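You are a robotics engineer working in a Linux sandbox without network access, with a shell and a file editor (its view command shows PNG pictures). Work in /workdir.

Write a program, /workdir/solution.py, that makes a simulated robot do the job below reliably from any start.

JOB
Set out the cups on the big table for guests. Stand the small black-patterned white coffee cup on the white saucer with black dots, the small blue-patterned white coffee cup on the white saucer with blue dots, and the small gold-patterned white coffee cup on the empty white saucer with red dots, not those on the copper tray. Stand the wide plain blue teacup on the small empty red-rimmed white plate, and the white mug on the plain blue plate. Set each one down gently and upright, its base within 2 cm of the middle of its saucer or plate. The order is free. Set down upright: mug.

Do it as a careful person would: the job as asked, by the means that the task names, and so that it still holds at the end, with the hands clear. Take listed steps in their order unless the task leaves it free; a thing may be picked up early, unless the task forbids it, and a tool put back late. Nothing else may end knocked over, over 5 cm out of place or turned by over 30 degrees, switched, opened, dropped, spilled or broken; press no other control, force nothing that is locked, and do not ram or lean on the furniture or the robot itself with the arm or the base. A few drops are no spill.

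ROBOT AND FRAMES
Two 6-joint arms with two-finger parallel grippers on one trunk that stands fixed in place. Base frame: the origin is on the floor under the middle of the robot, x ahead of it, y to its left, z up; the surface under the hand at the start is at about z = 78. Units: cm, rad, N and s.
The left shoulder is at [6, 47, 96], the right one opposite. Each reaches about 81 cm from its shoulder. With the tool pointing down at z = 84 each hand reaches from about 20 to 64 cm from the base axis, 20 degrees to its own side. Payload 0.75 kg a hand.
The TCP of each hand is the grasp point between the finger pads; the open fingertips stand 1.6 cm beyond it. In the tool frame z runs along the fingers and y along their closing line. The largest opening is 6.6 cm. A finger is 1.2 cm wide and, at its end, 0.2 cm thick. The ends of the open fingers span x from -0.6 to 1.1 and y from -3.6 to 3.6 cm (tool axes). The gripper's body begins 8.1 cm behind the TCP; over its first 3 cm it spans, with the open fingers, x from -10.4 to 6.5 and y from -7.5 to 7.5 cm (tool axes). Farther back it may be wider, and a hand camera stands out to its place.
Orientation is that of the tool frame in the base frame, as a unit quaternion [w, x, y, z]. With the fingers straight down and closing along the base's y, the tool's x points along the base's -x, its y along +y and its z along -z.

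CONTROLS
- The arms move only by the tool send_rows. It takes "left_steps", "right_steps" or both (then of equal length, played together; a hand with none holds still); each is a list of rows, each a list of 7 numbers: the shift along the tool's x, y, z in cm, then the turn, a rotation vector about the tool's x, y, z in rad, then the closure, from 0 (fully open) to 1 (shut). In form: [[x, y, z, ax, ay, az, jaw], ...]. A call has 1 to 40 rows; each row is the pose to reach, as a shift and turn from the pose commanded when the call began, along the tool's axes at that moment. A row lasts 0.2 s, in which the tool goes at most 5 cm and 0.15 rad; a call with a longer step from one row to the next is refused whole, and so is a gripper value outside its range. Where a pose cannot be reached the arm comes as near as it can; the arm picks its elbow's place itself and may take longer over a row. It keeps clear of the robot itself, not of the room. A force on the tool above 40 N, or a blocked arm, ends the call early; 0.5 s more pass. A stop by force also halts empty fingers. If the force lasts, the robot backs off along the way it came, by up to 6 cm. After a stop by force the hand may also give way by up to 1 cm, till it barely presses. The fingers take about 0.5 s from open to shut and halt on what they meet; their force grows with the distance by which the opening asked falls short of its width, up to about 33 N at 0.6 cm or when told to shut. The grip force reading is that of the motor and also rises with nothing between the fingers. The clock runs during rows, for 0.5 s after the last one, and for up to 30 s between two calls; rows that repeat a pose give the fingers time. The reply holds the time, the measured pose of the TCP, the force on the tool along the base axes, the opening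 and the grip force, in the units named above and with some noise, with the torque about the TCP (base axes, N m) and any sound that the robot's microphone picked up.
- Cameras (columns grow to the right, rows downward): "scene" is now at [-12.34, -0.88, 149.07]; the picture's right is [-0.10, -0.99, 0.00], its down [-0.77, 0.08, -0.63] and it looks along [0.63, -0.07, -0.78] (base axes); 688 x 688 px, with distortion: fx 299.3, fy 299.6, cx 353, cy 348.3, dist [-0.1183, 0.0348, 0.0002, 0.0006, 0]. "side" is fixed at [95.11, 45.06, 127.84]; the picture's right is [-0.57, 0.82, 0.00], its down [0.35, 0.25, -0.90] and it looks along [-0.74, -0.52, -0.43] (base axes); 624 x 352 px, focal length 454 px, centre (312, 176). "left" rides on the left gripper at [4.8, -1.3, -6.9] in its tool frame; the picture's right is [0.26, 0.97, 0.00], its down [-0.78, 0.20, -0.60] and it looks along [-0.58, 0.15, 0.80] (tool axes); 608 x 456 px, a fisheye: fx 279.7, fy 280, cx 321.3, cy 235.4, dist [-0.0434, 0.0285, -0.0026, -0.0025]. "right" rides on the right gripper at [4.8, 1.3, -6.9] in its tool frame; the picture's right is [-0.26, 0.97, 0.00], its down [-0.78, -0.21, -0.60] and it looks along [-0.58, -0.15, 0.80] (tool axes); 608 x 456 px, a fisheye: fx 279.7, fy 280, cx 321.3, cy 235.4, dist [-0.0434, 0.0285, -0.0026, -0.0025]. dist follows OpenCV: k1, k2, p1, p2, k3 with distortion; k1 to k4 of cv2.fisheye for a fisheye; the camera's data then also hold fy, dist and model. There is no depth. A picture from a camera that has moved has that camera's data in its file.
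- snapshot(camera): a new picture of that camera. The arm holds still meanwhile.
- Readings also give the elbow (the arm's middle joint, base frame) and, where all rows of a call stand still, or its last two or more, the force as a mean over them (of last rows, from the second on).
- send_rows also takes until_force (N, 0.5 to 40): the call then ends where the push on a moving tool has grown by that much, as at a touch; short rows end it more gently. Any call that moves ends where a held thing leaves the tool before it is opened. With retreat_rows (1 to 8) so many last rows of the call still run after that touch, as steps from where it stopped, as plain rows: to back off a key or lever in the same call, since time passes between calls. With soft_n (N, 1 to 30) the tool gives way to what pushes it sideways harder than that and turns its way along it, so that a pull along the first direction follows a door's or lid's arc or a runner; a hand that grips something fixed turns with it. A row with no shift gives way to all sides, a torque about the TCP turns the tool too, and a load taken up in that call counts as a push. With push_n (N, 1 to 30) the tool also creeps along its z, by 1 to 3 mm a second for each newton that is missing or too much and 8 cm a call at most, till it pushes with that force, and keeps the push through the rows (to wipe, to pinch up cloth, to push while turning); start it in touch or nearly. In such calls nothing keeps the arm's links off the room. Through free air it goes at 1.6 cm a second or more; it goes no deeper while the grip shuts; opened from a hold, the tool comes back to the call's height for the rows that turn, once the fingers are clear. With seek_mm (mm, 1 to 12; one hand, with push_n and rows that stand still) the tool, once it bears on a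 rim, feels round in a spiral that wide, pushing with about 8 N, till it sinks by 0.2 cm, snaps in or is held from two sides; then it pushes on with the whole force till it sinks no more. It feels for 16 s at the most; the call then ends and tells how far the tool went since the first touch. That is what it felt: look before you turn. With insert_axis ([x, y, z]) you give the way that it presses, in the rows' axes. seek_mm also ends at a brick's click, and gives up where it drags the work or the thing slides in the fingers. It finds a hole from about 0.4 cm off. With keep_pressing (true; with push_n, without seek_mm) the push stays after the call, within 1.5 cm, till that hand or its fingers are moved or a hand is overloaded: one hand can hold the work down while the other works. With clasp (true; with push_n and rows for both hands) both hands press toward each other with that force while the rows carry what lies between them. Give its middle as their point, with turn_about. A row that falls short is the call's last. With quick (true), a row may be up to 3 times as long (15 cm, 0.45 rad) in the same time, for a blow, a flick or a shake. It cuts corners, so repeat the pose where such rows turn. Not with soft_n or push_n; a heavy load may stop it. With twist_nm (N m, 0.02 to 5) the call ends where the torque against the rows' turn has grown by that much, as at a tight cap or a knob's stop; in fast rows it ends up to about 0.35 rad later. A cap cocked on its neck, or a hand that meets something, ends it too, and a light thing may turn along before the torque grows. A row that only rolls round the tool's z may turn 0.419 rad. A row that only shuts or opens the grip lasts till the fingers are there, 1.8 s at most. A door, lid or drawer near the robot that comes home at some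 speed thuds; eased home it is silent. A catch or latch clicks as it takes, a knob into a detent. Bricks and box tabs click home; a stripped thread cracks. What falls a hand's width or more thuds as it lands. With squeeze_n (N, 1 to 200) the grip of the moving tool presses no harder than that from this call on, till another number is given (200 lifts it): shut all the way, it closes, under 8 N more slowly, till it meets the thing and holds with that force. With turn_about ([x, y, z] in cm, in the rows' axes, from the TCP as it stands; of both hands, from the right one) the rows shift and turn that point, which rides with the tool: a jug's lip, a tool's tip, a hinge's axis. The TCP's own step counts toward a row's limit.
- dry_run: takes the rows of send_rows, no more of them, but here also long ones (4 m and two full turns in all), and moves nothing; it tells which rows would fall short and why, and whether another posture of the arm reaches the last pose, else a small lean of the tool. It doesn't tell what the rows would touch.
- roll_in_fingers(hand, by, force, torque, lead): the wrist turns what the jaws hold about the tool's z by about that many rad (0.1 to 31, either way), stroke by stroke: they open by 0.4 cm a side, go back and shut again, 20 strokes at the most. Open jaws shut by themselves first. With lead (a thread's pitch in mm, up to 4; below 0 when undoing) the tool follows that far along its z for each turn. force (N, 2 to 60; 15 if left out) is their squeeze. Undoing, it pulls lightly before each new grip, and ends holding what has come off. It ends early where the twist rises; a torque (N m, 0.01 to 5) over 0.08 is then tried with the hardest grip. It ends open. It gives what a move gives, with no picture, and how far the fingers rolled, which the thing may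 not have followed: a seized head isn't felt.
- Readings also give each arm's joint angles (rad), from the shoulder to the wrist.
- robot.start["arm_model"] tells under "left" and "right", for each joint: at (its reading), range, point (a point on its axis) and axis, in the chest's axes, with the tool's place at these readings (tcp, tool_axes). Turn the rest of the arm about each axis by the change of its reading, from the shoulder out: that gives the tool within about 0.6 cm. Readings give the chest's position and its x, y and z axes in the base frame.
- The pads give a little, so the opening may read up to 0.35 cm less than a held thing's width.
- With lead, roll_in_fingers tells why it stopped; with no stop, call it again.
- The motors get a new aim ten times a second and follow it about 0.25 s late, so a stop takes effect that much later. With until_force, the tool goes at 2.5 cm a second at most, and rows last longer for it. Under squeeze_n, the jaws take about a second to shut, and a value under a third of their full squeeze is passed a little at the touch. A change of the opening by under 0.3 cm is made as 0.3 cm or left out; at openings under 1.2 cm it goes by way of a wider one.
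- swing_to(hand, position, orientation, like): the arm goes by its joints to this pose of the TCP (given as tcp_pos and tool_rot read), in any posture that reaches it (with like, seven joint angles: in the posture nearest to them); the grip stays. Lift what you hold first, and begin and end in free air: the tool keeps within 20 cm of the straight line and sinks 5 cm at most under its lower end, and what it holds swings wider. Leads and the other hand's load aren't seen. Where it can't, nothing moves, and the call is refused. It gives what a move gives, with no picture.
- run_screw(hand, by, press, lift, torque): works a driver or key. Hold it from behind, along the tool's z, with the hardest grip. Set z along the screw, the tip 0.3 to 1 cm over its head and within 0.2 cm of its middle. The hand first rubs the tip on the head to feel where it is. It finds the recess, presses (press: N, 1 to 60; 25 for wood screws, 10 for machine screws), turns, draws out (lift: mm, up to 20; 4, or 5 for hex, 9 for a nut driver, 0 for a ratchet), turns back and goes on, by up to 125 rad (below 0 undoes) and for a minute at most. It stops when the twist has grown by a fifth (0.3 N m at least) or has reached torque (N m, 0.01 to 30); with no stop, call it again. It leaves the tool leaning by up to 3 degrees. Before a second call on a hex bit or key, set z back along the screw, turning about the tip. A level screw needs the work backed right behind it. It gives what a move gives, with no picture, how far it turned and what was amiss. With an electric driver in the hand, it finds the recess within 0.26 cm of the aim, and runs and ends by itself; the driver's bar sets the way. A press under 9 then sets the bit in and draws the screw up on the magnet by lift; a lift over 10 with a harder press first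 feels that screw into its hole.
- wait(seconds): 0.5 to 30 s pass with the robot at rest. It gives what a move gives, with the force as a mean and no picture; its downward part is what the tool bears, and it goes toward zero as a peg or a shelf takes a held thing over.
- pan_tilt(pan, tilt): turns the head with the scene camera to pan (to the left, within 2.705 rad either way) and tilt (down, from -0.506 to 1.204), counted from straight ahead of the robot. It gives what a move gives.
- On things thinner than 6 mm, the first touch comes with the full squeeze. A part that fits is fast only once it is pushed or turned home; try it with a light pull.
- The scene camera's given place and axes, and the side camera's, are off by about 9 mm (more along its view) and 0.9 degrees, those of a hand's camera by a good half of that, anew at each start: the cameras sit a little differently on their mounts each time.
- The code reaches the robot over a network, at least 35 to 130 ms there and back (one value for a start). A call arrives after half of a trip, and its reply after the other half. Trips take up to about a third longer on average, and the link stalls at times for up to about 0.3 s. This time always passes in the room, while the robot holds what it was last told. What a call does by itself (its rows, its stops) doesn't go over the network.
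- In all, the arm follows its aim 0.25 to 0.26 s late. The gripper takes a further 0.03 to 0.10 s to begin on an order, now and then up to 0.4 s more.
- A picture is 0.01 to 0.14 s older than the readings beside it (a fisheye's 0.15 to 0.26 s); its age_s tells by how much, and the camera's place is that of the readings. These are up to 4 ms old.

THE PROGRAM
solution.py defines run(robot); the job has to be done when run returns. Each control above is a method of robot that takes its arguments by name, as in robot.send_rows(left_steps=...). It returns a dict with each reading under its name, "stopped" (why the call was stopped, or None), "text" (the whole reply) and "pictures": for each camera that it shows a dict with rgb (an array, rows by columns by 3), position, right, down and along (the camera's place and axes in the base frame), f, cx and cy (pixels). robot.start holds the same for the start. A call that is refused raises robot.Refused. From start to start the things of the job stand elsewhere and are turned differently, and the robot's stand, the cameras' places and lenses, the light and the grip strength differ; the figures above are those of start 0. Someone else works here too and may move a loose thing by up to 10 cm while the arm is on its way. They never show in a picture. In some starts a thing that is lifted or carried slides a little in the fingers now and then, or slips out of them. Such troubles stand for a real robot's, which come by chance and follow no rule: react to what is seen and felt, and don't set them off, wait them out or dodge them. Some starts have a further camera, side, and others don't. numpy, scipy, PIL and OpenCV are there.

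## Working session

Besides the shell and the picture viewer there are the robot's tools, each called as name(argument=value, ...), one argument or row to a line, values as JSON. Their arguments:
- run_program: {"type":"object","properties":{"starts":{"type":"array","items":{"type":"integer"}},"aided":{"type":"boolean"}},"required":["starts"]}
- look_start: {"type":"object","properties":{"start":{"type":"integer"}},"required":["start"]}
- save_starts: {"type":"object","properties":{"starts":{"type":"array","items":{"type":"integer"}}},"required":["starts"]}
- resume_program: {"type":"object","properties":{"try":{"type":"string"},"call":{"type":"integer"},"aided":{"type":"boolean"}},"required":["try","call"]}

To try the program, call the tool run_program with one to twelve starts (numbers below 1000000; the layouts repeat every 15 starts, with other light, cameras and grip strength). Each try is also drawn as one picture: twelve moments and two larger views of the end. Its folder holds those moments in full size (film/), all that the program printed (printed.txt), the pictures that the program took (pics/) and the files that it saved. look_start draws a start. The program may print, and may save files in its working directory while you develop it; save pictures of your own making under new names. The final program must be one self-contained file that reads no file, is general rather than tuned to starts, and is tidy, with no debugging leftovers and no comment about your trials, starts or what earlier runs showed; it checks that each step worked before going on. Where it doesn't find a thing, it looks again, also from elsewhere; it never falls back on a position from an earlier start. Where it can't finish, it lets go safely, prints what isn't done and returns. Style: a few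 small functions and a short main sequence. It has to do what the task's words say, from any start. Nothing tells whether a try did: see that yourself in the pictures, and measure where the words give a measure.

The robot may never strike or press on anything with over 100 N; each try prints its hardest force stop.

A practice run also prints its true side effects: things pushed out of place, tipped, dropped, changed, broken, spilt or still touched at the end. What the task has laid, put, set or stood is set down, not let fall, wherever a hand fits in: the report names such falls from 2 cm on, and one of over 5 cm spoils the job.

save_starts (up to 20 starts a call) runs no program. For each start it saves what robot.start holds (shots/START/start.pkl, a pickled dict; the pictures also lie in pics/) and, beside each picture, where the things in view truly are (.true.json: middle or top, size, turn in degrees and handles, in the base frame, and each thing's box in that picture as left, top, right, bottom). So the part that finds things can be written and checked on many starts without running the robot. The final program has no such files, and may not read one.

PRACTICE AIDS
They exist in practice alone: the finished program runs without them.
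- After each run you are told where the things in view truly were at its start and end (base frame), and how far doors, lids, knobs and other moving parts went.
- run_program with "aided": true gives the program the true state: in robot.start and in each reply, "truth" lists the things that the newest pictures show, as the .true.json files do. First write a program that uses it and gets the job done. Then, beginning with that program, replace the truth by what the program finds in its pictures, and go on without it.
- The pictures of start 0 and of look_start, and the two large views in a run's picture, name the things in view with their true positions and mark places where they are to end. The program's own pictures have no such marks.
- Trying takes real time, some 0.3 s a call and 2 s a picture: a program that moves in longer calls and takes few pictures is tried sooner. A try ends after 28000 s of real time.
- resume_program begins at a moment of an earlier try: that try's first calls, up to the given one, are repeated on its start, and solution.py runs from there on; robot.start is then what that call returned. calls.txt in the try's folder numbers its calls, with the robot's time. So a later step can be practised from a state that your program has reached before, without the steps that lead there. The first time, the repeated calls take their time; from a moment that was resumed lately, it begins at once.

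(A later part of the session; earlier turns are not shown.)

```bash
cd /workdir; cat > show.py <<'E'
import json,pickle,sys
for i in range(20):
    s=pickle.load(open(f'shots/{i}/start.pkl','rb'))
    T={}
    for c in ['scene','left','right','side']:
        try:
            for t in json.load(open(f'shots/{i}/pics/000_{c}.true.json'))['things']:
                if 'sugar cube' in t['name']: continue
                T[t['name']]=t
        except Exception as e: pass
    print('---',i,list(s['pictures']),s['left_tcp_pos'],s['right_tcp_pos'],s['head pan, tilt'],s['pictures']['scene']['position'])
    if i>15: continue
    for n,t in T.items(): print('  ',n,t.get('centre'),t.get('size'),t.get('yaw'),t.get('foot_top_z')) if 'size' in t else print('  ',t)
E
python3 show.py | sed 's/ patterned coffee//'
```

```text
--- 0 ['scene', 'right', 'left', 'side'] [26.41, 12.13, 109.64] [38.22, -16.92, 99.3] [-0.105, 0.892] [-12.34  -0.88 149.07]
   black cup [30.2, -1.2, 80.6] [7.4, 5.7, 5.2] 18.0 [78.0, 83.2]
   black saucer [43.0, -0.3, 78.8] [9.9, 10.1, 1.6] -90.0 [78.0, 79.6]
   blue cup [30.4, 10.2, 80.6] [7.4, 5.7, 5.2] -127.0 [78.0, 83.2]
   blue saucer [43.0, -12.3, 78.8] [9.9, 10.1, 1.6] -90.0 [78.0, 79.6]
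   gold cup [28.7, -12.7, 80.6] [7.4, 5.7, 5.2] -41.0 [78.0, 83.2]
   tea saucer [43.0, 11.7, 78.8] [9.9, 10.1, 1.6] -90.0 [78.0, 79.6]
   teacup [25.3, -26.7, 81.1] [11.2, 8.6, 6.2] -90.0 [78.0, 84.2]
   meze plate [41.0, -26.0, 79.0] [15.0, 15.0, 2.1] -90.0 [78.0, 80.1]
   mug [27.6, 23.4, 82.3] [9.6, 6.4, 8.5] -90.0 [78.0, 86.5]
   blue dessert plate [43.0, 27.0, 79.0] [16.6, 16.6, 2.1] -90.0 [78.0, 80.1]
   sugar bowl [56.0, -21.2, 79.8] [9.7, 9.8, 3.6] -90.0 [78.0, 81.6]
--- 1 ['scene', 'right', 'left', 'side'] [27.52, 9.2, 107.65] [30.68, -17.72, 107.23] [-0.04, 0.813] [-11.83  -0.35 149.76]
   black cup [28.2, -4.1, 80.6] [7.4, 5.7, 5.2] -160.0 [78.0, 83.2]
   black saucer [42.5, -5.3, 78.8] [9.9, 10.1, 1.6] 87.0 [78.0, 79.6]
   blue cup [32.8, 5.6, 80.6] [7.4, 5.7, 5.2] -106.0 [78.0, 83.2]
   blue saucer [48.0, -17.3, 78.8] [9.9, 10.1, 1.6] -90.0 [78.0, 79.6]
   gold cup [30.0, -22.3, 80.6] [7.4, 5.7, 5.2] 106.0 [78.0, 83.2]
   tea saucer [48.0, 6.7, 78.8] [9.9, 10.1, 1.6] -90.0 [78.0, 79.6]
   teacup [30.8, -38.6, 81.1] [11.2, 8.6, 6.2] -90.0 [78.0, 84.2]
   meze plate [46.0, -31.0, 79.0] [15.0, 15.0, 2.1] -90.0 [78.0, 80.1]
   mug [32.5, 19.7, 82.3] [9.6, 6.4, 8.5] -90.0 [78.0, 86.5]
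   blue dessert plate [48.0, 22.0, 79.0] [16.6, 16.6, 2.1] -90.0 [78.0, 80.1]
   {'name': 'cherry stoner plunger', 'centre': [61.5, 24.0, 96.2], 'handles': [[61.5, 24.0, 97.6]], 'moves': 'slides', 'axis': [0.0, 0.0, -1.0], 'now': -0.0, 'shut_open': [0.0, 4.6], 'box': [469, 121, 484, 153]}
   sugar bowl [61.0, -26.2, 79.8] [9.7, 9.8, 3.6] -90.0 [78.0, 81.6]
   cherry [59.8, 10.1, 79.7] [2.2, 2.2, 2.0] -36.0 [78.5, 80.9]
--- 2 ['scene', 'right', 'left', 'side'] [32.14, 14.88, 106.32] [32.99, -12.69, 103.42] [0.03, 1.084] [-13.68   0.21 147.59]
   black cup [29.0, -1.1, 80.6] [7.4, 5.7, 5.2] -90.0 [78.0, 83.2]
   black saucer [41.3, -0.5, 78.8] [9.9, 10.1, 1.6] -176.0 [78.0, 79.6]
   blue cup [23.7, 8.5, 80.6] [7.4, 5.7, 5.2] -118.0 [78.0, 83.2]
   blue saucer [43.0, -12.3, 78.8] [9.9, 10.1, 1.6] -90.0 [78.0, 79.6]
   gold cup [24.9, -11.0, 80.6] [7.4, 5.7, 5.2] -96.0 [78.0, 83.2]
   tea saucer [43.0, 11.7, 78.8] [9.9, 10.1, 1.6] -90.0 [78.0, 79.6]
   teacup [25.9, -32.2, 81.1] [11.2, 8.6, 6.2] -90.0 [78.0, 84.2]
   meze plate [40.3, -30.1, 79.0] [15.0, 15.0, 2.1] 91.0 [78.0, 80.1]
   mug [29.2, 22.5, 82.3] [9.6, 6.4, 8.5] -90.0 [78.0, 86.5]
   blue dessert plate [43.0, 27.0, 79.0] [16.6, 16.6, 2.1] -90.0 [78.0, 80.1]
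   {'name': 'cherry stoner plunger', 'centre': [56.5, 29.0, 96.2], 'handles': [[56.5, 29.0, 97.6]], 'moves': 'slides', 'axis': [0.0, 0.0, -1.0], 'now': -0.0, 'shut_open': [0.0, 4.6], 'box': [80, 194, 112, 254]}
   sugar bowl [56.0, -21.2, 79.8] [9.7, 9.8, 3.6] -90.0 [78.0, 81.6]
--- 3 ['scene', 'right', 'left', 'side'] [27.26, 10.02, 105.88] [32.77, -13.49, 104.58] [-0.019, 0.97] [-12.83  -0.15 148.44]
   black cup [29.0, -3.2, 80.6] [7.4, 5.7, 5.2] 1.0 [78.0, 83.2]
   black saucer [43.0, -0.3, 78.8] [9.9, 10.1, 1.6] -90.0 [78.0, 79.6]
   blue cup [26.6, 9.2, 80.6] [7.4, 5.7, 5.2] -79.0 [78.0, 83.2]
   blue saucer [43.0, -12.3, 78.8] [9.9, 10.1, 1.6] -90.0 [78.0, 79.6]
   gold cup [24.4, -12.1, 80.6] [7.4, 5.7, 5.2] -41.0 [78.0, 83.2]
   tea saucer [43.0, 11.7, 78.8] [9.9, 10.1, 1.6] -90.0 [78.0, 79.6]
   teacup [27.0, -38.1, 81.1] [11.2, 8.6, 6.2] -90.0 [78.0, 84.2]
   meze plate [41.5, -31.0, 79.0] [15.0, 15.0, 2.1] 2.0 [78.0, 80.1]
   mug [28.7, 34.6, 82.3] [9.6, 6.4, 8.5] -90.0 [78.0, 86.5]
   blue dessert plate [43.0, 27.0, 79.0] [16.6, 16.6, 2.1] -90.0 [78.0, 80.1]
   sugar bowl [56.0, -21.2, 79.8] [9.7, 9.8, 3.6] -90.0 [78.0, 81.6]
   {'name': 'cherry stoner plunger', 'centre': [56.5, 29.0, 96.2], 'handles': [[56.5, 29.0, 97.6]], 'moves': 'slides', 'axis': [0.0, 0.0, -1.0], 'now': -0.0, 'shut_open': [0.0, 4.6], 'box': [76, 183, 110, 250]}
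--- 4 ['scene', 'right', 'left', 'side'] [30.73, 17.6, 107.03] [34.98, -5.15, 99.09] [0.159, 1.038] [-13.41   1.17 147.92]
   black cup [24.9, 5.9, 80.6] [7.4, 5.7, 5.2] 172.0 [78.0, 83.2]
   black saucer [38.7, 4.6, 78.8] [9.9, 10.1, 1.6] 179.0 [78.0, 79.6]
   blue cup [24.2, 18.5, 80.6] [7.4, 5.7, 5.2] -165.0 [78.0, 83.2]
   blue saucer [43.0, -7.3, 78.8] [9.9, 10.1, 1.6] -90.0 [78.0, 79.6]
   gold cup [24.2, -7.9, 80.6] [7.4, 5.7, 5.2] -95.0 [78.0, 83.2]
   tea saucer [43.0, 16.7, 78.8] [9.9, 10.1, 1.6] -90.0 [78.0, 79.6]
   teacup [24.9, -20.1, 81.1] [11.2, 8.6, 6.2] -90.0 [78.0, 84.2]
   meze plate [41.0, -21.0, 79.0] [15.0, 15.0, 2.1] -90.0 [78.0, 80.1]
   mug [29.7, 32.3, 82.3] [9.6, 6.4, 8.5] -90.0 [78.0, 86.5]
   blue dessert plate [43.0, 32.0, 79.0] [16.6, 16.6, 2.1] -90.0 [78.0, 80.1]
   pomegranate half [58.9, -3.0, 81.1] [8.2, 8.2, 4.2] -90.0 [78.7, 83.5]
   sugar bowl [56.0, -16.2, 79.8] [9.7, 9.8, 3.6] -90.0 [78.0, 81.6]
--- 5 ['scene', 'right', 'left', 'side'] [26.4, 12.04, 107.79] [28.11, -7.14, 106.43] [0.129, 1.129] [-14.11   0.86 147.27]
   black cup [31.9, 2.5, 80.6] [7.4, 5.7, 5.2] -112.0 [78.0, 83.2]
   black saucer [43.0, 4.7, 78.8] [9.9, 10.1, 1.6] -90.0 [78.0, 79.6]
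   blue cup [25.6, 13.2, 80.6] [7.4, 5.7, 5.2] 75.0 [78.0, 83.2]
   blue saucer [43.0, -7.3, 78.8] [9.9, 10.1, 1.6] -90.0 [78.0, 79.6]
   gold cup [26.2, -12.4, 80.6] [7.4, 5.7, 5.2] 142.0 [78.0, 83.2]
   tea saucer [41.5, 16.8, 78.8] [9.9, 10.1, 1.6] 176.0 [78.0, 79.6]
   teacup [24.6, -28.9, 81.1] [11.2, 8.6, 6.2] -90.0 [78.0, 84.2]
   meze plate [41.0, -21.0, 79.0] [15.0, 15.0, 2.1] -90.0 [78.0, 80.1]
   mug [25.0, 36.9, 82.3] [9.6, 6.4, 8.5] -90.0 [78.0, 86.5]
   blue dessert plate [43.0, 32.0, 79.0] [16.6, 16.6, 2.1] -90.0 [78.0, 80.1]
   {'name': 'cherry stoner plunger', 'centre': [56.5, 34.0, 96.2], 'handles': [[56.5, 34.0, 97.6]], 'moves': 'slides', 'axis': [0.0, 0.0, -1.0], 'now': -0.0, 'shut_open': [0.0, 4.6], 'box': [536, 198, 572, 270]}
   sugar bowl [56.0, -16.2, 79.8] [9.7, 9.8, 3.6] -90.0 [78.0, 81.6]
   pomegranate half [58.9, -3.0, 81.1] [8.2, 8.2, 4.2] -90.0 [78.7, 83.5]
--- 6 ['scene', 'right', 'left', 'side'] [32.85, 13.29, 99.33] [31.82, -15.66, 106.58] [-0.122, 0.826] [-11.96  -1.07 149.64]
   black cup [30.5, -2.6, 80.6] [7.4, 5.7, 5.2] -100.0 [78.0, 83.2]
   black saucer [45.2, -0.8, 78.8] [9.9, 10.1, 1.6] 87.0 [78.0, 79.6]
   blue cup [23.2, 17.6, 80.6] [7.4, 5.7, 5.2] -70.0 [78.0, 83.2]
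   blue saucer [43.0, -12.3, 78.8] [9.9, 10.1, 1.6] -90.0 [78.0, 79.6]
   gold cup [28.3, -12.6, 80.6] [7.4, 5.7, 5.2] -73.0 [78.0, 83.2]
   tea saucer [43.0, 11.7, 78.8] [9.9, 10.1, 1.6] -90.0 [78.0, 79.6]
   teacup [26.6, -38.6, 81.1] [11.2, 8.6, 6.2] -90.0 [78.0, 84.2]
   meze plate [40.5, -32.4, 79.0] [15.0, 15.0, 2.1] 90.0 [78.0, 80.1]
   mug [27.2, 30.6, 82.3] [9.6, 6.4, 8.5] -90.0 [78.0, 86.5]
   blue dessert plate [41.9, 33.5, 79.0] [16.6, 16.6, 2.1] 94.0 [78.0, 80.1]
   {'name': 'cherry stoner plunger', 'centre': [56.5, 29.0, 96.2], 'handles': [[56.5, 29.0, 97.6]], 'moves': 'slides', 'axis': [0.0, 0.0, -1.0], 'now': -0.0, 'shut_open': [0.0, 4.6], 'box': [70, 149, 99, 208]}
   cherry [58.7, 15.0, 79.7] [2.3, 2.3, 2.1] -13.0 [78.2, 81.2]
   cherry dish [57.0, 15.0, 79.0] [12.4, 12.4, 2.0] -90.0 [78.0, 80.0]
--- 7 ['scene', 'right', 'left', 'side'] [37.84, 25.26, 105.67] [33.54, -11.32, 104.67] [0.094, 0.78] [-11.68   0.85 150.04]
   black cup [32.5, 5.5, 80.6] [7.4, 5.7, 5.2] -7.0 [78.0, 83.2]
   black saucer [48.0, 4.7, 78.8] [9.9, 10.1, 1.6] -90.0 [78.0, 79.6]
   blue cup [31.6, 14.7, 80.6] [7.4, 5.7, 5.2] 31.0 [78.0, 83.2]
   blue saucer [48.0, -7.3, 78.8] [9.9, 10.1, 1.6] -90.0 [78.0, 79.6]
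   gold cup [30.1, -6.8, 80.6] [7.4, 5.7, 5.2] -111.0 [78.0, 83.2]
   tea saucer [48.0, 16.7, 78.8] [9.9, 10.1, 1.6] -90.0 [78.0, 79.6]
   teacup [29.7, -32.7, 81.1] [11.2, 8.6, 6.2] -90.0 [78.0, 84.2]
   meze plate [46.0, -21.0, 79.0] [15.0, 15.0, 2.1] -90.0 [78.0, 80.1]
   mug [31.5, 32.8, 82.3] [9.6, 6.4, 8.5] -90.0 [78.0, 86.5]
   blue dessert plate [45.5, 43.7, 79.0] [16.6, 16.6, 2.1] -178.0 [78.0, 80.1]
   {'name': 'cherry stoner plunger', 'centre': [61.5, 34.0, 96.2], 'handles': [[61.5, 34.0, 97.6]], 'moves': 'slides', 'axis': [0.0, 0.0, -1.0], 'now': -0.0, 'shut_open': [0.0, 4.6], 'box': [562, 112, 584, 156]}
   cherry [62.1, 17.9, 79.7] [2.3, 2.3, 2.1] 27.0 [78.4, 80.9]
   cherry stoner [63.0, 34.0, 84.5] [8.0, 10.0, 13.0] -90.0 [78.0, 91.0]
   cherry dish [62.0, 20.0, 79.0] [12.4, 12.4, 2.0] -90.0 [78.0, 80.0]
--- 8 ['scene', 'right', 'left', 'side'] [27.66, 8.76, 105.58] [36.04, -21.34, 104.87] [-0.045, 0.977] [-12.88  -0.35 148.37]
   black cup [32.2, -7.3, 80.6] [7.4, 5.7, 5.2] -92.0 [78.0, 83.2]
   black saucer [48.0, -5.3, 78.8] [9.9, 10.1, 1.6] -90.0 [78.0, 79.6]
   blue cup [28.0, 4.2, 80.6] [7.4, 5.7, 5.2] -117.0 [78.0, 83.2]
   blue saucer [45.6, -16.8, 78.8] [9.9, 10.1, 1.6] 1.0 [78.0, 79.6]
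   gold cup [30.6, -18.5, 80.6] [7.4, 5.7, 5.2] -131.0 [78.0, 83.2]
   tea saucer [48.0, 6.7, 78.8] [9.9, 10.1, 1.6] -90.0 [78.0, 79.6]
   teacup [28.0, -30.1, 81.1] [11.2, 8.6, 6.2] -90.0 [78.0, 84.2]
   meze plate [45.5, -33.6, 79.0] [15.0, 15.0, 2.1] 93.0 [78.0, 80.1]
   mug [28.4, 14.9, 82.3] [9.6, 6.4, 8.5] -90.0 [78.0, 86.5]
   blue dessert plate [48.0, 22.0, 79.0] [16.6, 16.6, 2.1] -90.0 [78.0, 80.1]
   sugar bowl [61.0, -26.2, 79.8] [9.7, 9.8, 3.6] -90.0 [78.0, 81.6]
--- 9 ['scene', 'right', 'left', 'side'] [31.89, 15.47, 105.25] [33.37, -11.79, 103.66] [0.03, 1.196] [-14.61   0.18 146.85]
   black cup [31.4, -0.5, 80.6] [7.4, 5.7, 5.2] 122.0 [78.0, 83.2]
   black saucer [43.0, -0.3, 78.8] [9.9, 10.1, 1.6] -90.0 [78.0, 79.6]
   blue cup [30.6, 13.8, 80.6] [7.4, 5.7, 5.2] -172.0 [78.0, 83.2]
   blue saucer [44.5, -11.5, 78.8] [9.9, 10.1, 1.6] -180.0 [78.0, 79.6]
   gold cup [27.4, -14.4, 80.6] [7.4, 5.7, 5.2] 95.0 [78.0, 83.2]
   tea saucer [43.0, 11.7, 78.8] [9.9, 10.1, 1.6] -90.0 [78.0, 79.6]
   teacup [24.1, -35.8, 81.1] [11.2, 8.6, 6.2] -90.0 [78.0, 84.2]
   meze plate [41.1, -28.1, 79.0] [15.0, 15.0, 2.1] -83.0 [78.0, 80.1]
   mug [22.6, 28.9, 82.3] [9.6, 6.4, 8.5] -90.0 [78.0, 86.5]
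   blue dessert plate [38.1, 32.5, 79.0] [16.6, 16.6, 2.1] 68.0 [78.0, 80.1]
   {'name': 'cherry stoner plunger', 'centre': [56.5, 29.0, 96.2], 'handles': [[56.5, 29.0, 97.6]], 'moves': 'slides', 'axis': [0.0, 0.0, -1.0], 'now': -0.0, 'shut_open': [0.0, 4.6], 'box': [468, 95, 484, 129]}
   cherry [54.8, 15.1, 79.7] [2.2, 2.2, 2.0] -36.0 [78.5, 80.9]
   sugar bowl [56.0, -21.2, 79.8] [9.7, 9.8, 3.6] -90.0 [78.0, 81.6]
--- 10 ['scene', 'right', 'left', 'side'] [32.61, 13.71, 99.3] [26.22, -12.31, 107.78] [-0.005, 1.152] [-1.4240e+01 -3.0000e-02  1.4712e+02]
   black cup [28.4, -0.6, 80.6] [7.4, 5.7, 5.2] 80.0 [78.0, 83.2]
   black saucer [43.0, -0.3, 78.8] [9.9, 10.1, 1.6] -90.0 [78.0, 79.6]
   blue cup [26.9, 9.9, 80.6] [7.4, 5.7, 5.2] 158.0 [78.0, 83.2]
   blue saucer [43.0, -12.3, 78.8] [9.9, 10.1, 1.6] -90.0 [78.0, 79.6]
   gold cup [30.2, -11.0, 80.6] [7.4, 5.7, 5.2] -179.0 [78.0, 83.2]
   tea saucer [43.0, 11.7, 78.8] [9.9, 10.1, 1.6] -90.0 [78.0, 79.6]
   teacup [26.2, -34.3, 81.1] [11.2, 8.6, 6.2] -90.0 [78.0, 84.2]
   meze plate [39.3, -27.6, 79.0] [15.0, 15.0, 2.1] -90.0 [78.0, 80.1]
   mug [29.0, 24.1, 82.3] [9.6, 6.4, 8.5] -90.0 [78.0, 86.5]
   blue dessert plate [43.0, 27.0, 79.0] [16.6, 16.6, 2.1] -90.0 [78.0, 80.1]
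   {'name': 'cherry stoner plunger', 'centre': [56.5, 29.0, 96.2], 'handles': [[56.5, 29.0, 97.6]], 'moves': 'slides', 'axis': [0.0, 0.0, -1.0], 'now': -0.0, 'shut_open': [0.0, 4.6], 'box': [67, 181, 102, 249]}
   cherry [58.7, 15.0, 79.7] [2.3, 2.3, 2.1] -13.0 [78.2, 81.2]
   cherry dish [57.0, 15.0, 79.0] [12.4, 12.4, 2.0] -90.0 [78.0, 80.0]
--- 11 ['scene', 'right', 'left', 'side'] [34.51, 23.73, 103.67] [34.33, -8.71, 101.57] [0.07, 0.846] [-12.03   0.61 149.47]
   black cup [24.2, 3.2, 80.6] [7.4, 5.7, 5.2] 67.0 [78.0, 83.2]
   black saucer [39.6, 5.0, 78.8] [9.9, 10.1, 1.6] -87.0 [78.0, 79.6]
   blue cup [29.0, 14.9, 80.6] [7.4, 5.7, 5.2] -90.0 [78.0, 83.2]
   blue saucer [43.0, -7.3, 78.8] [9.9, 10.1, 1.6] -90.0 [78.0, 79.6]
   gold cup [26.7, -8.3, 80.6] [7.4, 5.7, 5.2] 89.0 [78.0, 83.2]
   tea saucer [43.0, 16.7, 78.8] [9.9, 10.1, 1.6] -90.0 [78.0, 79.6]
   teacup [23.0, -21.8, 81.1] [11.2, 8.6, 6.2] -90.0 [78.0, 84.2]
   meze plate [41.0, -21.0, 79.0] [15.0, 15.0, 2.1] -90.0 [78.0, 80.1]
   mug [23.6, 25.8, 82.3] [9.6, 6.4, 8.5] -90.0 [78.0, 86.5]
   blue dessert plate [43.0, 32.0, 79.0] [16.6, 16.6, 2.1] -90.0 [78.0, 80.1]
   {'name': 'cherry stoner plunger', 'centre': [56.5, 34.0, 96.2], 'handles': [[56.5, 34.0, 97.6]], 'moves': 'slides', 'axis': [0.0, 0.0, -1.0], 'now': -0.0, 'shut_open': [0.0, 4.6], 'box': [499, 122, 516, 157]}
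   sugar bowl [56.0, -16.2, 79.8] [9.7, 9.8, 3.6] -90.0 [78.0, 81.6]
   cherry [54.8, 20.1, 79.7] [2.2, 2.2, 2.0] -36.0 [78.5, 80.9]
--- 12 ['scene', 'right', 'left', 'side'] [32.57, 13.95, 99.31] [31.93, -15.33, 106.69] [-0.037, 0.942] [-12.64  -0.3  148.66]
   black cup [25.9, -2.0, 80.6] [7.4, 5.7, 5.2] -18.0 [78.0, 83.2]
   black saucer [43.0, -0.3, 78.8] [9.9, 10.1, 1.6] -90.0 [78.0, 79.6]
   blue cup [24.5, 8.3, 80.6] [7.4, 5.7, 5.2] -39.0 [78.0, 83.2]
   blue saucer [43.0, -12.3, 78.8] [9.9, 10.1, 1.6] -90.0 [78.0, 79.6]
   gold cup [31.6, -12.6, 80.6] [7.4, 5.7, 5.2] 169.0 [78.0, 83.2]
   tea saucer [39.4, 11.8, 78.8] [9.9, 10.1, 1.6] 7.0 [78.0, 79.6]
   teacup [25.3, -32.5, 81.1] [11.2, 8.6, 6.2] -90.0 [78.0, 84.2]
   meze plate [41.0, -26.0, 79.0] [15.0, 15.0, 2.1] -90.0 [78.0, 80.1]
   mug [24.3, 26.2, 82.3] [9.6, 6.4, 8.5] -90.0 [78.0, 86.5]
   blue dessert plate [43.0, 27.0, 79.0] [16.6, 16.6, 2.1] -90.0 [78.0, 80.1]
   {'name': 'cherry stoner plunger', 'centre': [56.5, 29.0, 96.2], 'handles': [[56.5, 29.0, 97.6]], 'moves': 'slides', 'axis': [0.0, 0.0, -1.0], 'now': -0.0, 'shut_open': [0.0, 4.6], 'box': [509, 116, 527, 155]}
   cherry [58.7, 15.0, 79.7] [2.3, 2.3, 2.1] -13.0 [78.2, 81.2]
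   cherry dish [57.0, 15.0, 79.0] [12.4, 12.4, 2.0] -90.0 [78.0, 80.0]
--- 13 ['scene', 'right', 'left', 'side'] [29.58, 19.52, 112.31] [34.44, -8.07, 99.17] [0.168, 0.819] [-11.97   1.48 149.71]
   black cup [23.8, 3.5, 80.6] [7.4, 5.7, 5.2] 152.0 [78.0, 83.2]
   black saucer [43.0, 4.7, 78.8] [9.9, 10.1, 1.6] -90.0 [78.0, 79.6]
   blue cup [25.0, 15.1, 80.6] [7.4, 5.7, 5.2] -180.0 [78.0, 83.2]
   blue saucer [43.0, -7.3, 78.8] [9.9, 10.1, 1.6] -90.0 [78.0, 79.6]
   gold cup [25.7, -6.9, 80.6] [7.4, 5.7, 5.2] -43.0 [78.0, 83.2]
   tea saucer [43.0, 16.7, 78.8] [9.9, 10.1, 1.6] -90.0 [78.0, 79.6]
   teacup [24.0, -22.2, 81.1] [11.2, 8.6, 6.2] -90.0 [78.0, 84.2]
   meze plate [41.0, -21.0, 79.0] [15.0, 15.0, 2.1] -90.0 [78.0, 80.1]
   mug [27.0, 36.0, 82.3] [9.6, 6.4, 8.5] -90.0 [78.0, 86.5]
   blue dessert plate [43.0, 32.0, 79.0] [16.6, 16.6, 2.1] -90.0 [78.0, 80.1]
   sugar bowl [56.0, -16.2, 79.8] [9.7, 9.8, 3.6] -90.0 [78.0, 81.6]
   pomegranate half [58.9, -3.0, 81.1] [8.2, 8.2, 4.2] -90.0 [78.7, 83.5]
--- 14 ['scene', 'right', 'left', 'side'] [33.06, 12.69, 99.27] [32.8, -13.34, 102.79] [0.026, 0.874] [-12.19   0.22 149.22]
   black cup [28.7, 1.1, 80.6] [7.4, 5.7, 5.2] 2.0 [78.0, 83.2]
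   black saucer [43.0, -0.3, 78.8] [9.9, 10.1, 1.6] -90.0 [78.0, 79.6]
   blue cup [27.1, 14.2, 80.6] [7.4, 5.7, 5.2] -3.0 [78.0, 83.2]
   blue saucer [43.0, -12.3, 78.8] [9.9, 10.1, 1.6] -90.0 [78.0, 79.6]
   gold cup [23.7, -13.6, 80.6] [7.4, 5.7, 5.2] 58.0 [78.0, 83.2]
   tea saucer [43.0, 11.7, 78.8] [9.9, 10.1, 1.6] -90.0 [78.0, 79.6]
   teacup [27.0, -26.9, 81.1] [11.2, 8.6, 6.2] -90.0 [78.0, 84.2]
   meze plate [41.0, -26.0, 79.0] [15.0, 15.0, 2.1] -90.0 [78.0, 80.1]
   mug [27.6, 27.7, 82.3] [9.6, 6.4, 8.5] -90.0 [78.0, 86.5]
   blue dessert plate [42.2, 31.2, 79.0] [16.6, 16.6, 2.1] 177.0 [78.0, 80.1]
   {'name': 'cherry stoner plunger', 'centre': [56.5, 29.0, 96.2], 'handles': [[56.5, 29.0, 97.6]], 'moves': 'slides', 'axis': [0.0, 0.0, -1.0], 'now': -0.0, 'shut_open': [0.0, 4.6], 'box': [391, 248, 426, 299]}
   cherry [58.7, 15.0, 79.7] [2.3, 2.3, 2.1] -13.0 [78.2, 81.2]
   cherry dish [57.0, 15.0, 79.0] [12.4, 12.4, 2.0] -90.0 [78.0, 80.0]
--- 15 ['scene', 'right', 'left', 'side'] [32.79, 13.52, 102.36] [33.38, -11.84, 102.7] [-0.038, 0.874] [-12.19  -0.33 149.22]
   black cup [30.2, -1.2, 80.6] [7.4, 5.7, 5.2] 18.0 [78.0, 83.2]
   black saucer [43.0, -0.3, 78.8] [9.9, 10.1, 1.6] -90.0 [78.0, 79.6]
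   blue cup [30.4, 10.2, 80.6] [7.4, 5.7, 5.2] -127.0 [78.0, 83.2]
   blue saucer [43.0, -12.3, 78.8] [9.9, 10.1, 1.6] -90.0 [78.0, 79.6]
   gold cup [28.7, -12.7, 80.6] [7.4, 5.7, 5.2] -41.0 [78.0, 83.2]
   tea saucer [43.0, 11.7, 78.8] [9.9, 10.1, 1.6] -90.0 [78.0, 79.6]
   teacup [25.3, -26.7, 81.1] [11.2, 8.6, 6.2] -90.0 [78.0, 84.2]
   meze plate [41.0, -26.0, 79.0] [15.0, 15.0, 2.1] -90.0 [78.0, 80.1]
   mug [27.6, 23.4, 82.3] [9.6, 6.4, 8.5] -90.0 [78.0, 86.5]
   blue dessert plate [43.0, 27.0, 79.0] [16.6, 16.6, 2.1] -90.0 [78.0, 80.1]
   {'name': 'cherry stoner plunger', 'centre': [56.5, 29.0, 96.2], 'handles': [[56.5, 29.0, 97.6]], 'moves': 'slides', 'axis': [0.0, 0.0, -1.0], 'now': -0.0, 'shut_open': [0.0, 4.6], 'box': [49, 156, 79, 218]}
   cherry [57.1, 12.9, 79.7] [2.3, 2.3, 2.1] 27.0 [78.4, 80.9]
--- 16 ['scene', 'right', 'left', 'side'] [27.67, 8.7, 107.06] [37.14, -27.31, 101.94] [-0.152, 1.042] [-13.43  -1.12 147.86]
--- 17 ['scene', 'right', 'left', 'side'] [38.22, 16.98, 99.29] [33.19, -12.15, 99.27] [-0.061, 1.005] [-13.11  -0.45 148.16]
--- 18 ['scene', 'right', 'left', 'side'] [33.74, 10.79, 101.97] [37.92, -17.63, 99.25] [-0.024, 1.086] [-13.7   -0.16 147.57]
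--- 19 ['scene', 'right', 'left', 'side'] [38.52, 30.47, 101.66] [28.46, -5.67, 107.2] [0.11, 0.869] [-12.2    0.95 149.27]
```

View /tmp/g0.png

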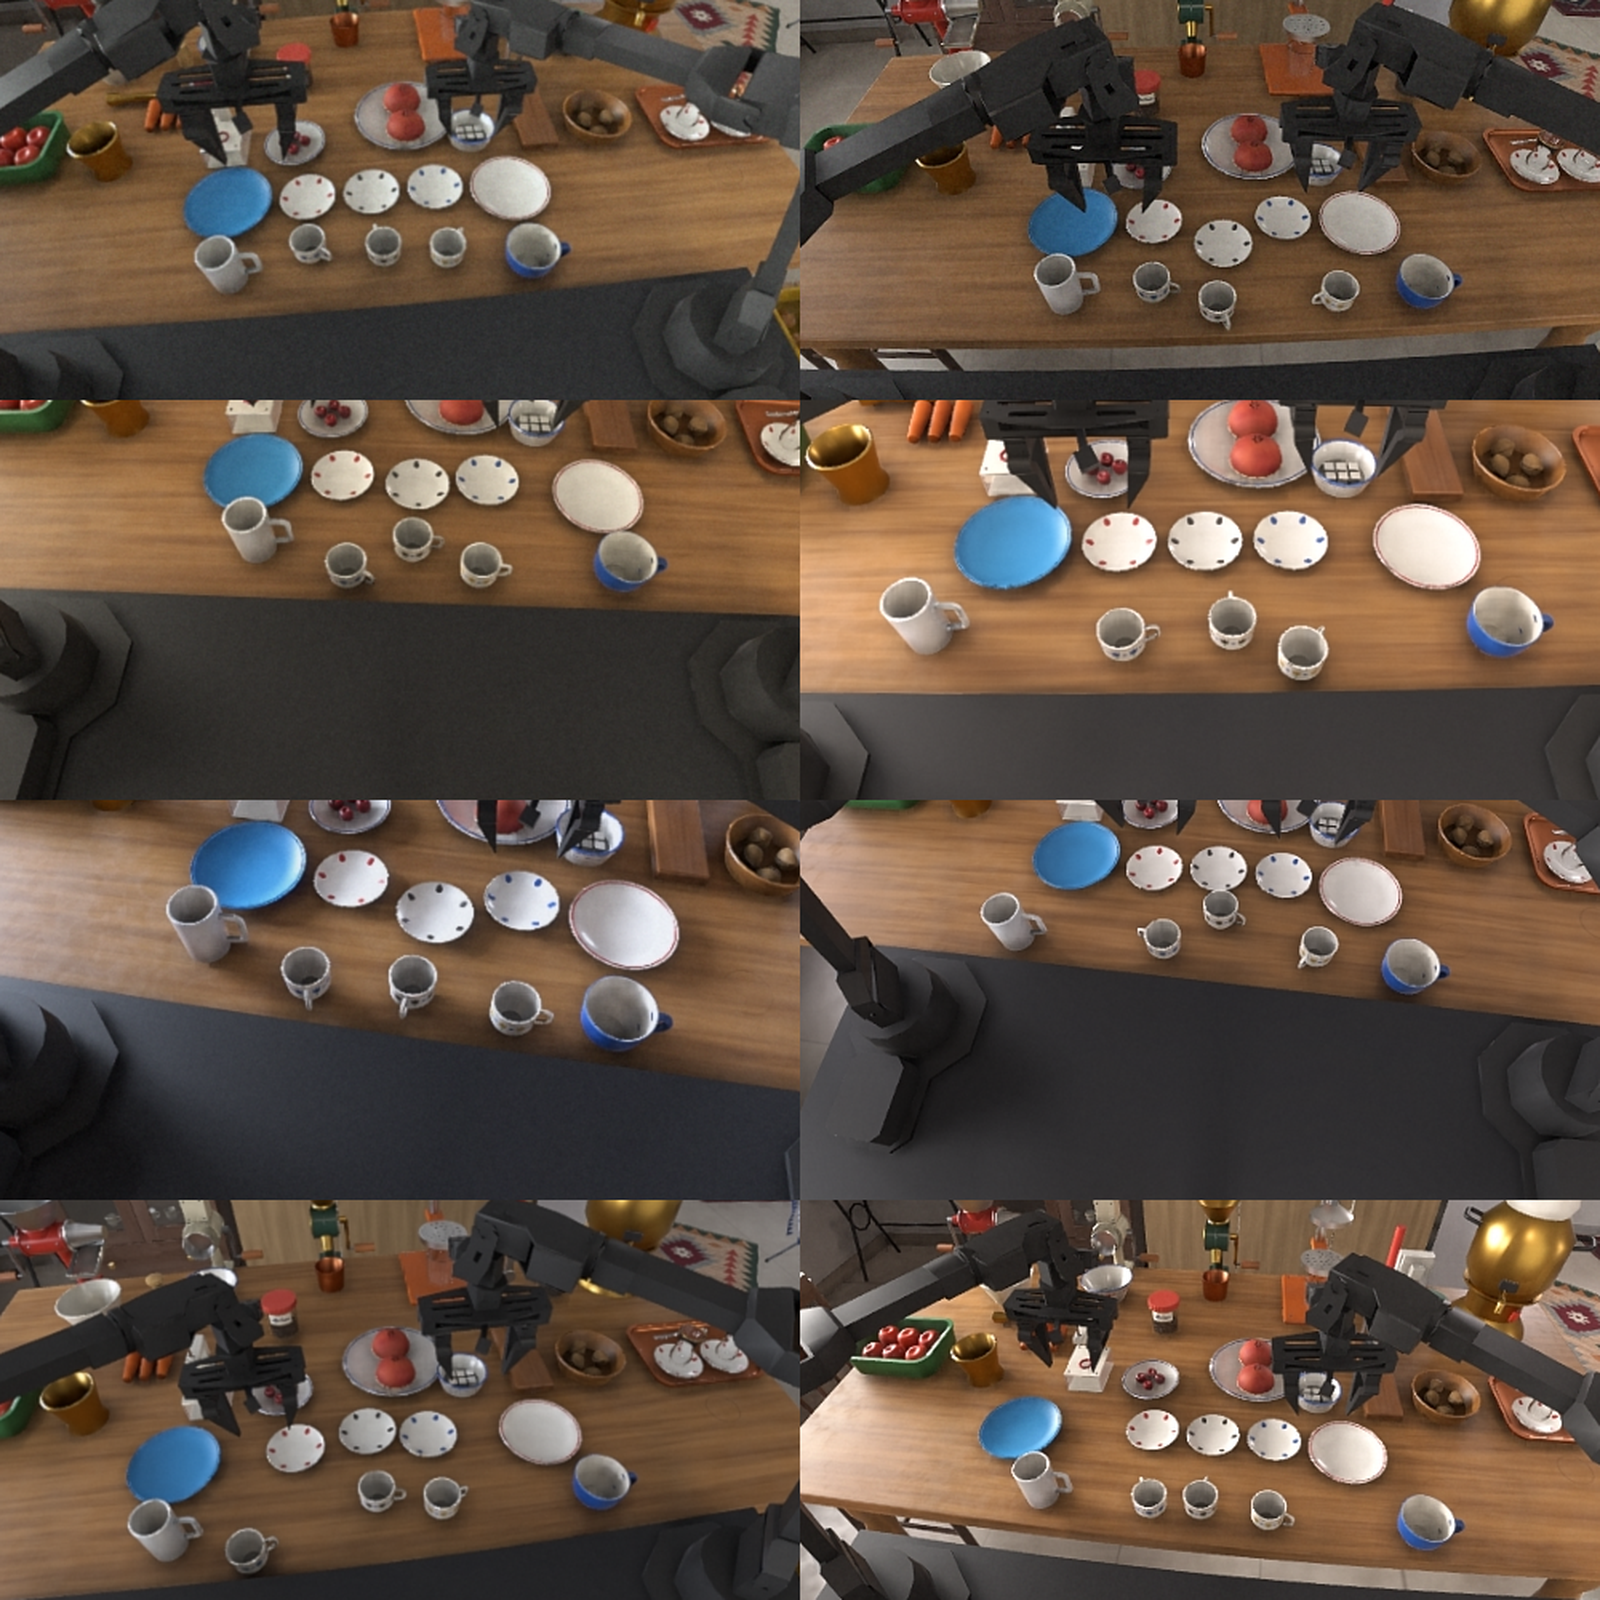

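View /tmp/g1.png

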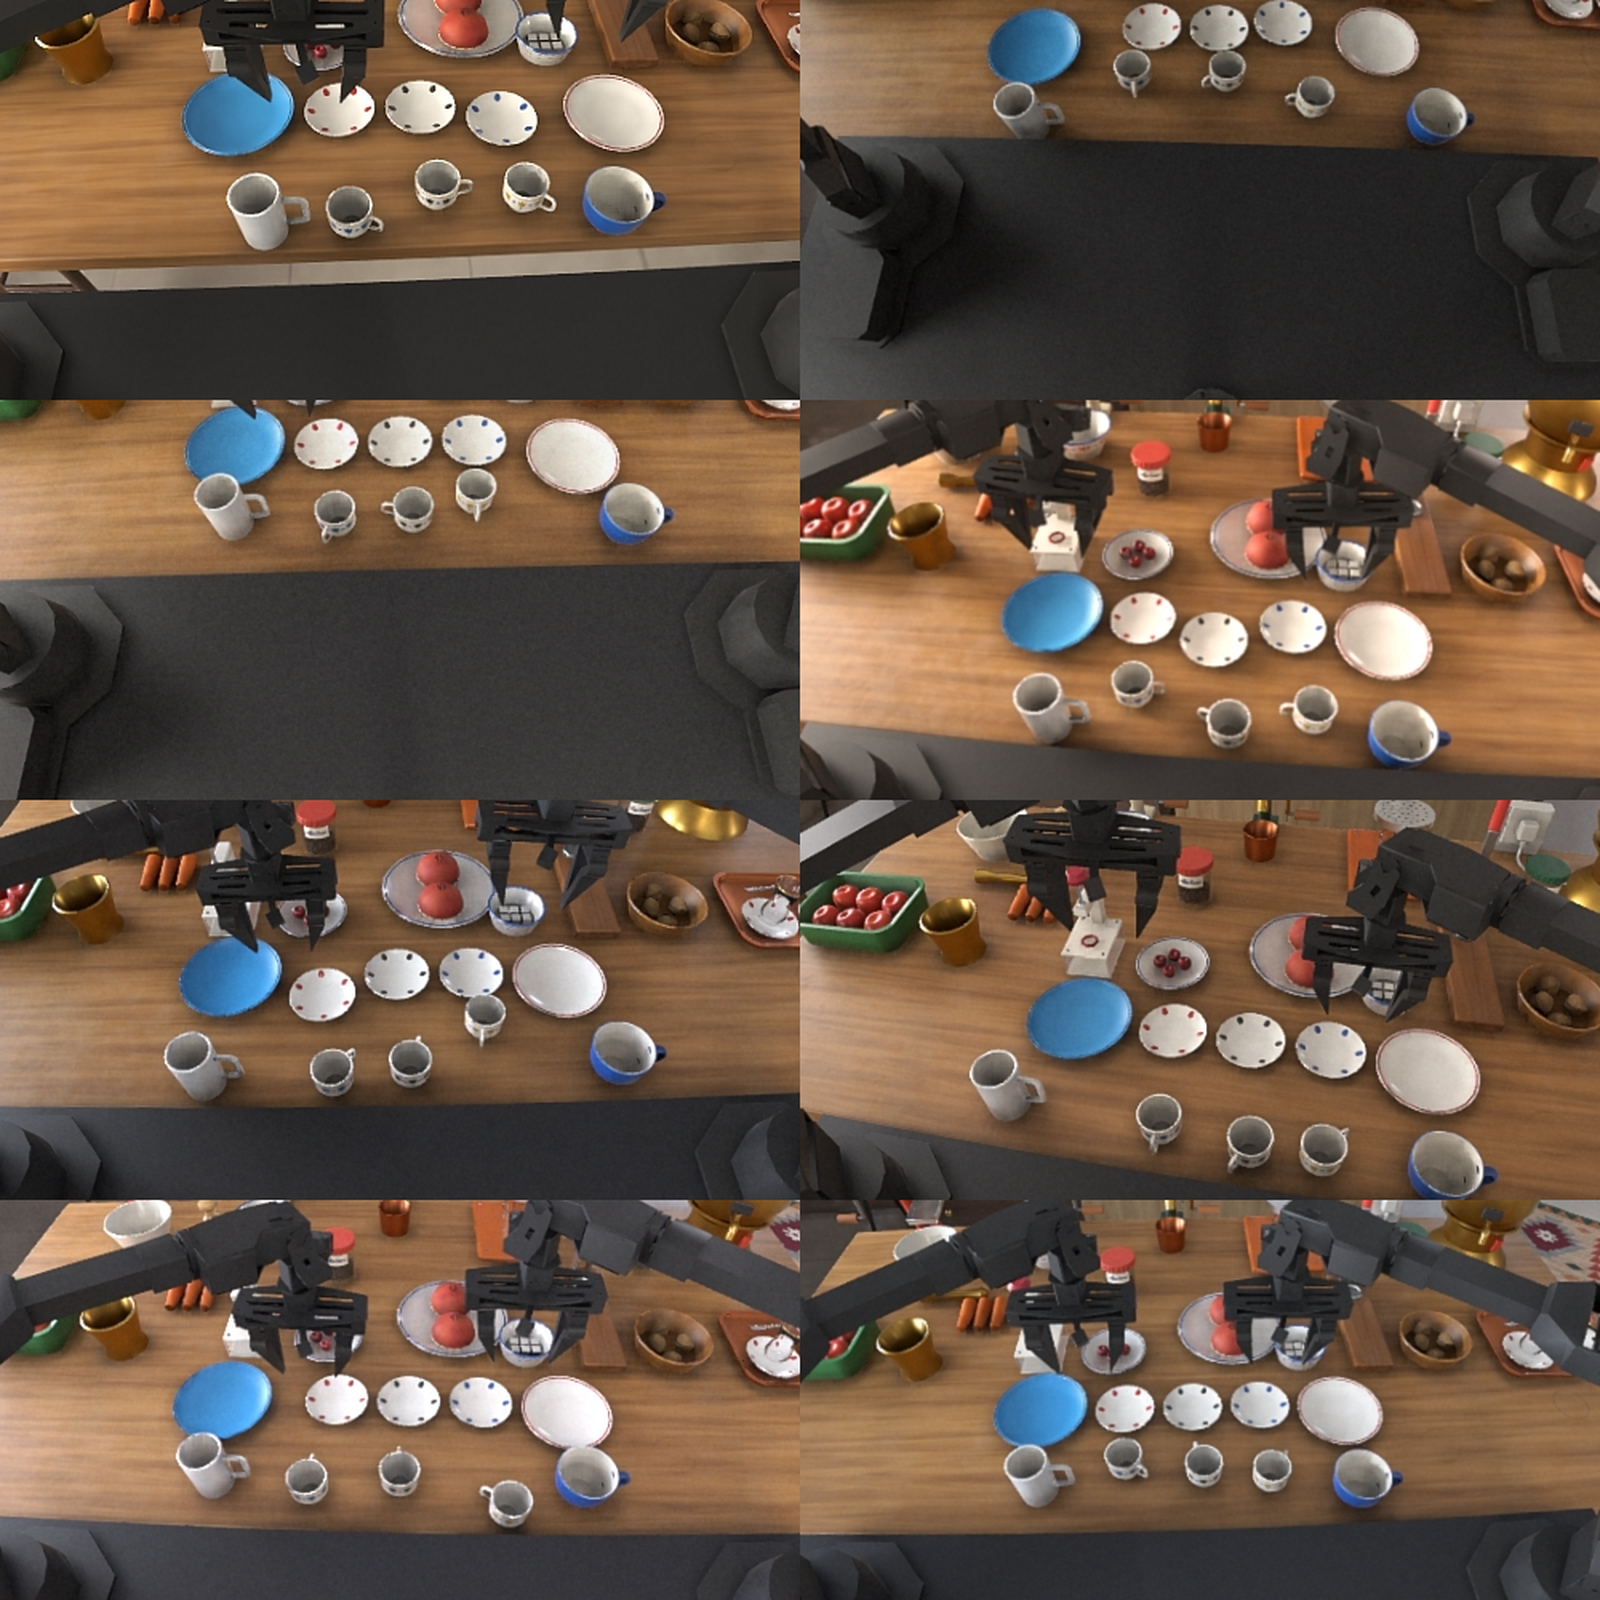

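```bash
cd /workdir; python3 -c "
import pickle,numpy as np,json
from PIL import Image
rows=[]
for i in [0,3,8,11,13,6]:
    s=pickle.load(open(f'shots/{i}/start.pkl','rb'))
    row=[]
    for cam in ['scene','side']:
      T={t['name']:t for t in json.load(open(f'shots/{i}/pics/000_{cam}.true.json'))['things']}
      for n in ['black patterned coffee cup','blue patterned coffee cup','gold patterned coffee cup','teacup'][:4 if cam=='scene' else 3]:
        if n not in T or 'box' not in T[n]: row.append(np.zeros((230,230,3),np.uint8)); continue
        b=T[n]['box']; cx,cy=(b[0]+b[2])//2,(b[1]+b[3])//2
        im=Image.fromarray(s['pictures'][cam]['rgb']).crop((cx-23,cy-23,cx+23,cy+23)).resize((230,230),Image.BICUBIC)
        row.append(np.array(im))
    rows.append(np.hstack(row))
Image.fromarray(np.vstack(rows)).save('/tmp/z.png')
ims=[]
for i in [1,5,9]:
    s=pickle.load(open(f'shots/{i}/start.pkl','rb'))
    ims.append(np.hstack([s['pictures'][c]['rgb'] for c in ['left','right']]))
Image.fromarray(np.vstack(ims)).save('/tmp/h.png')
"
```

```text
(no output)
```

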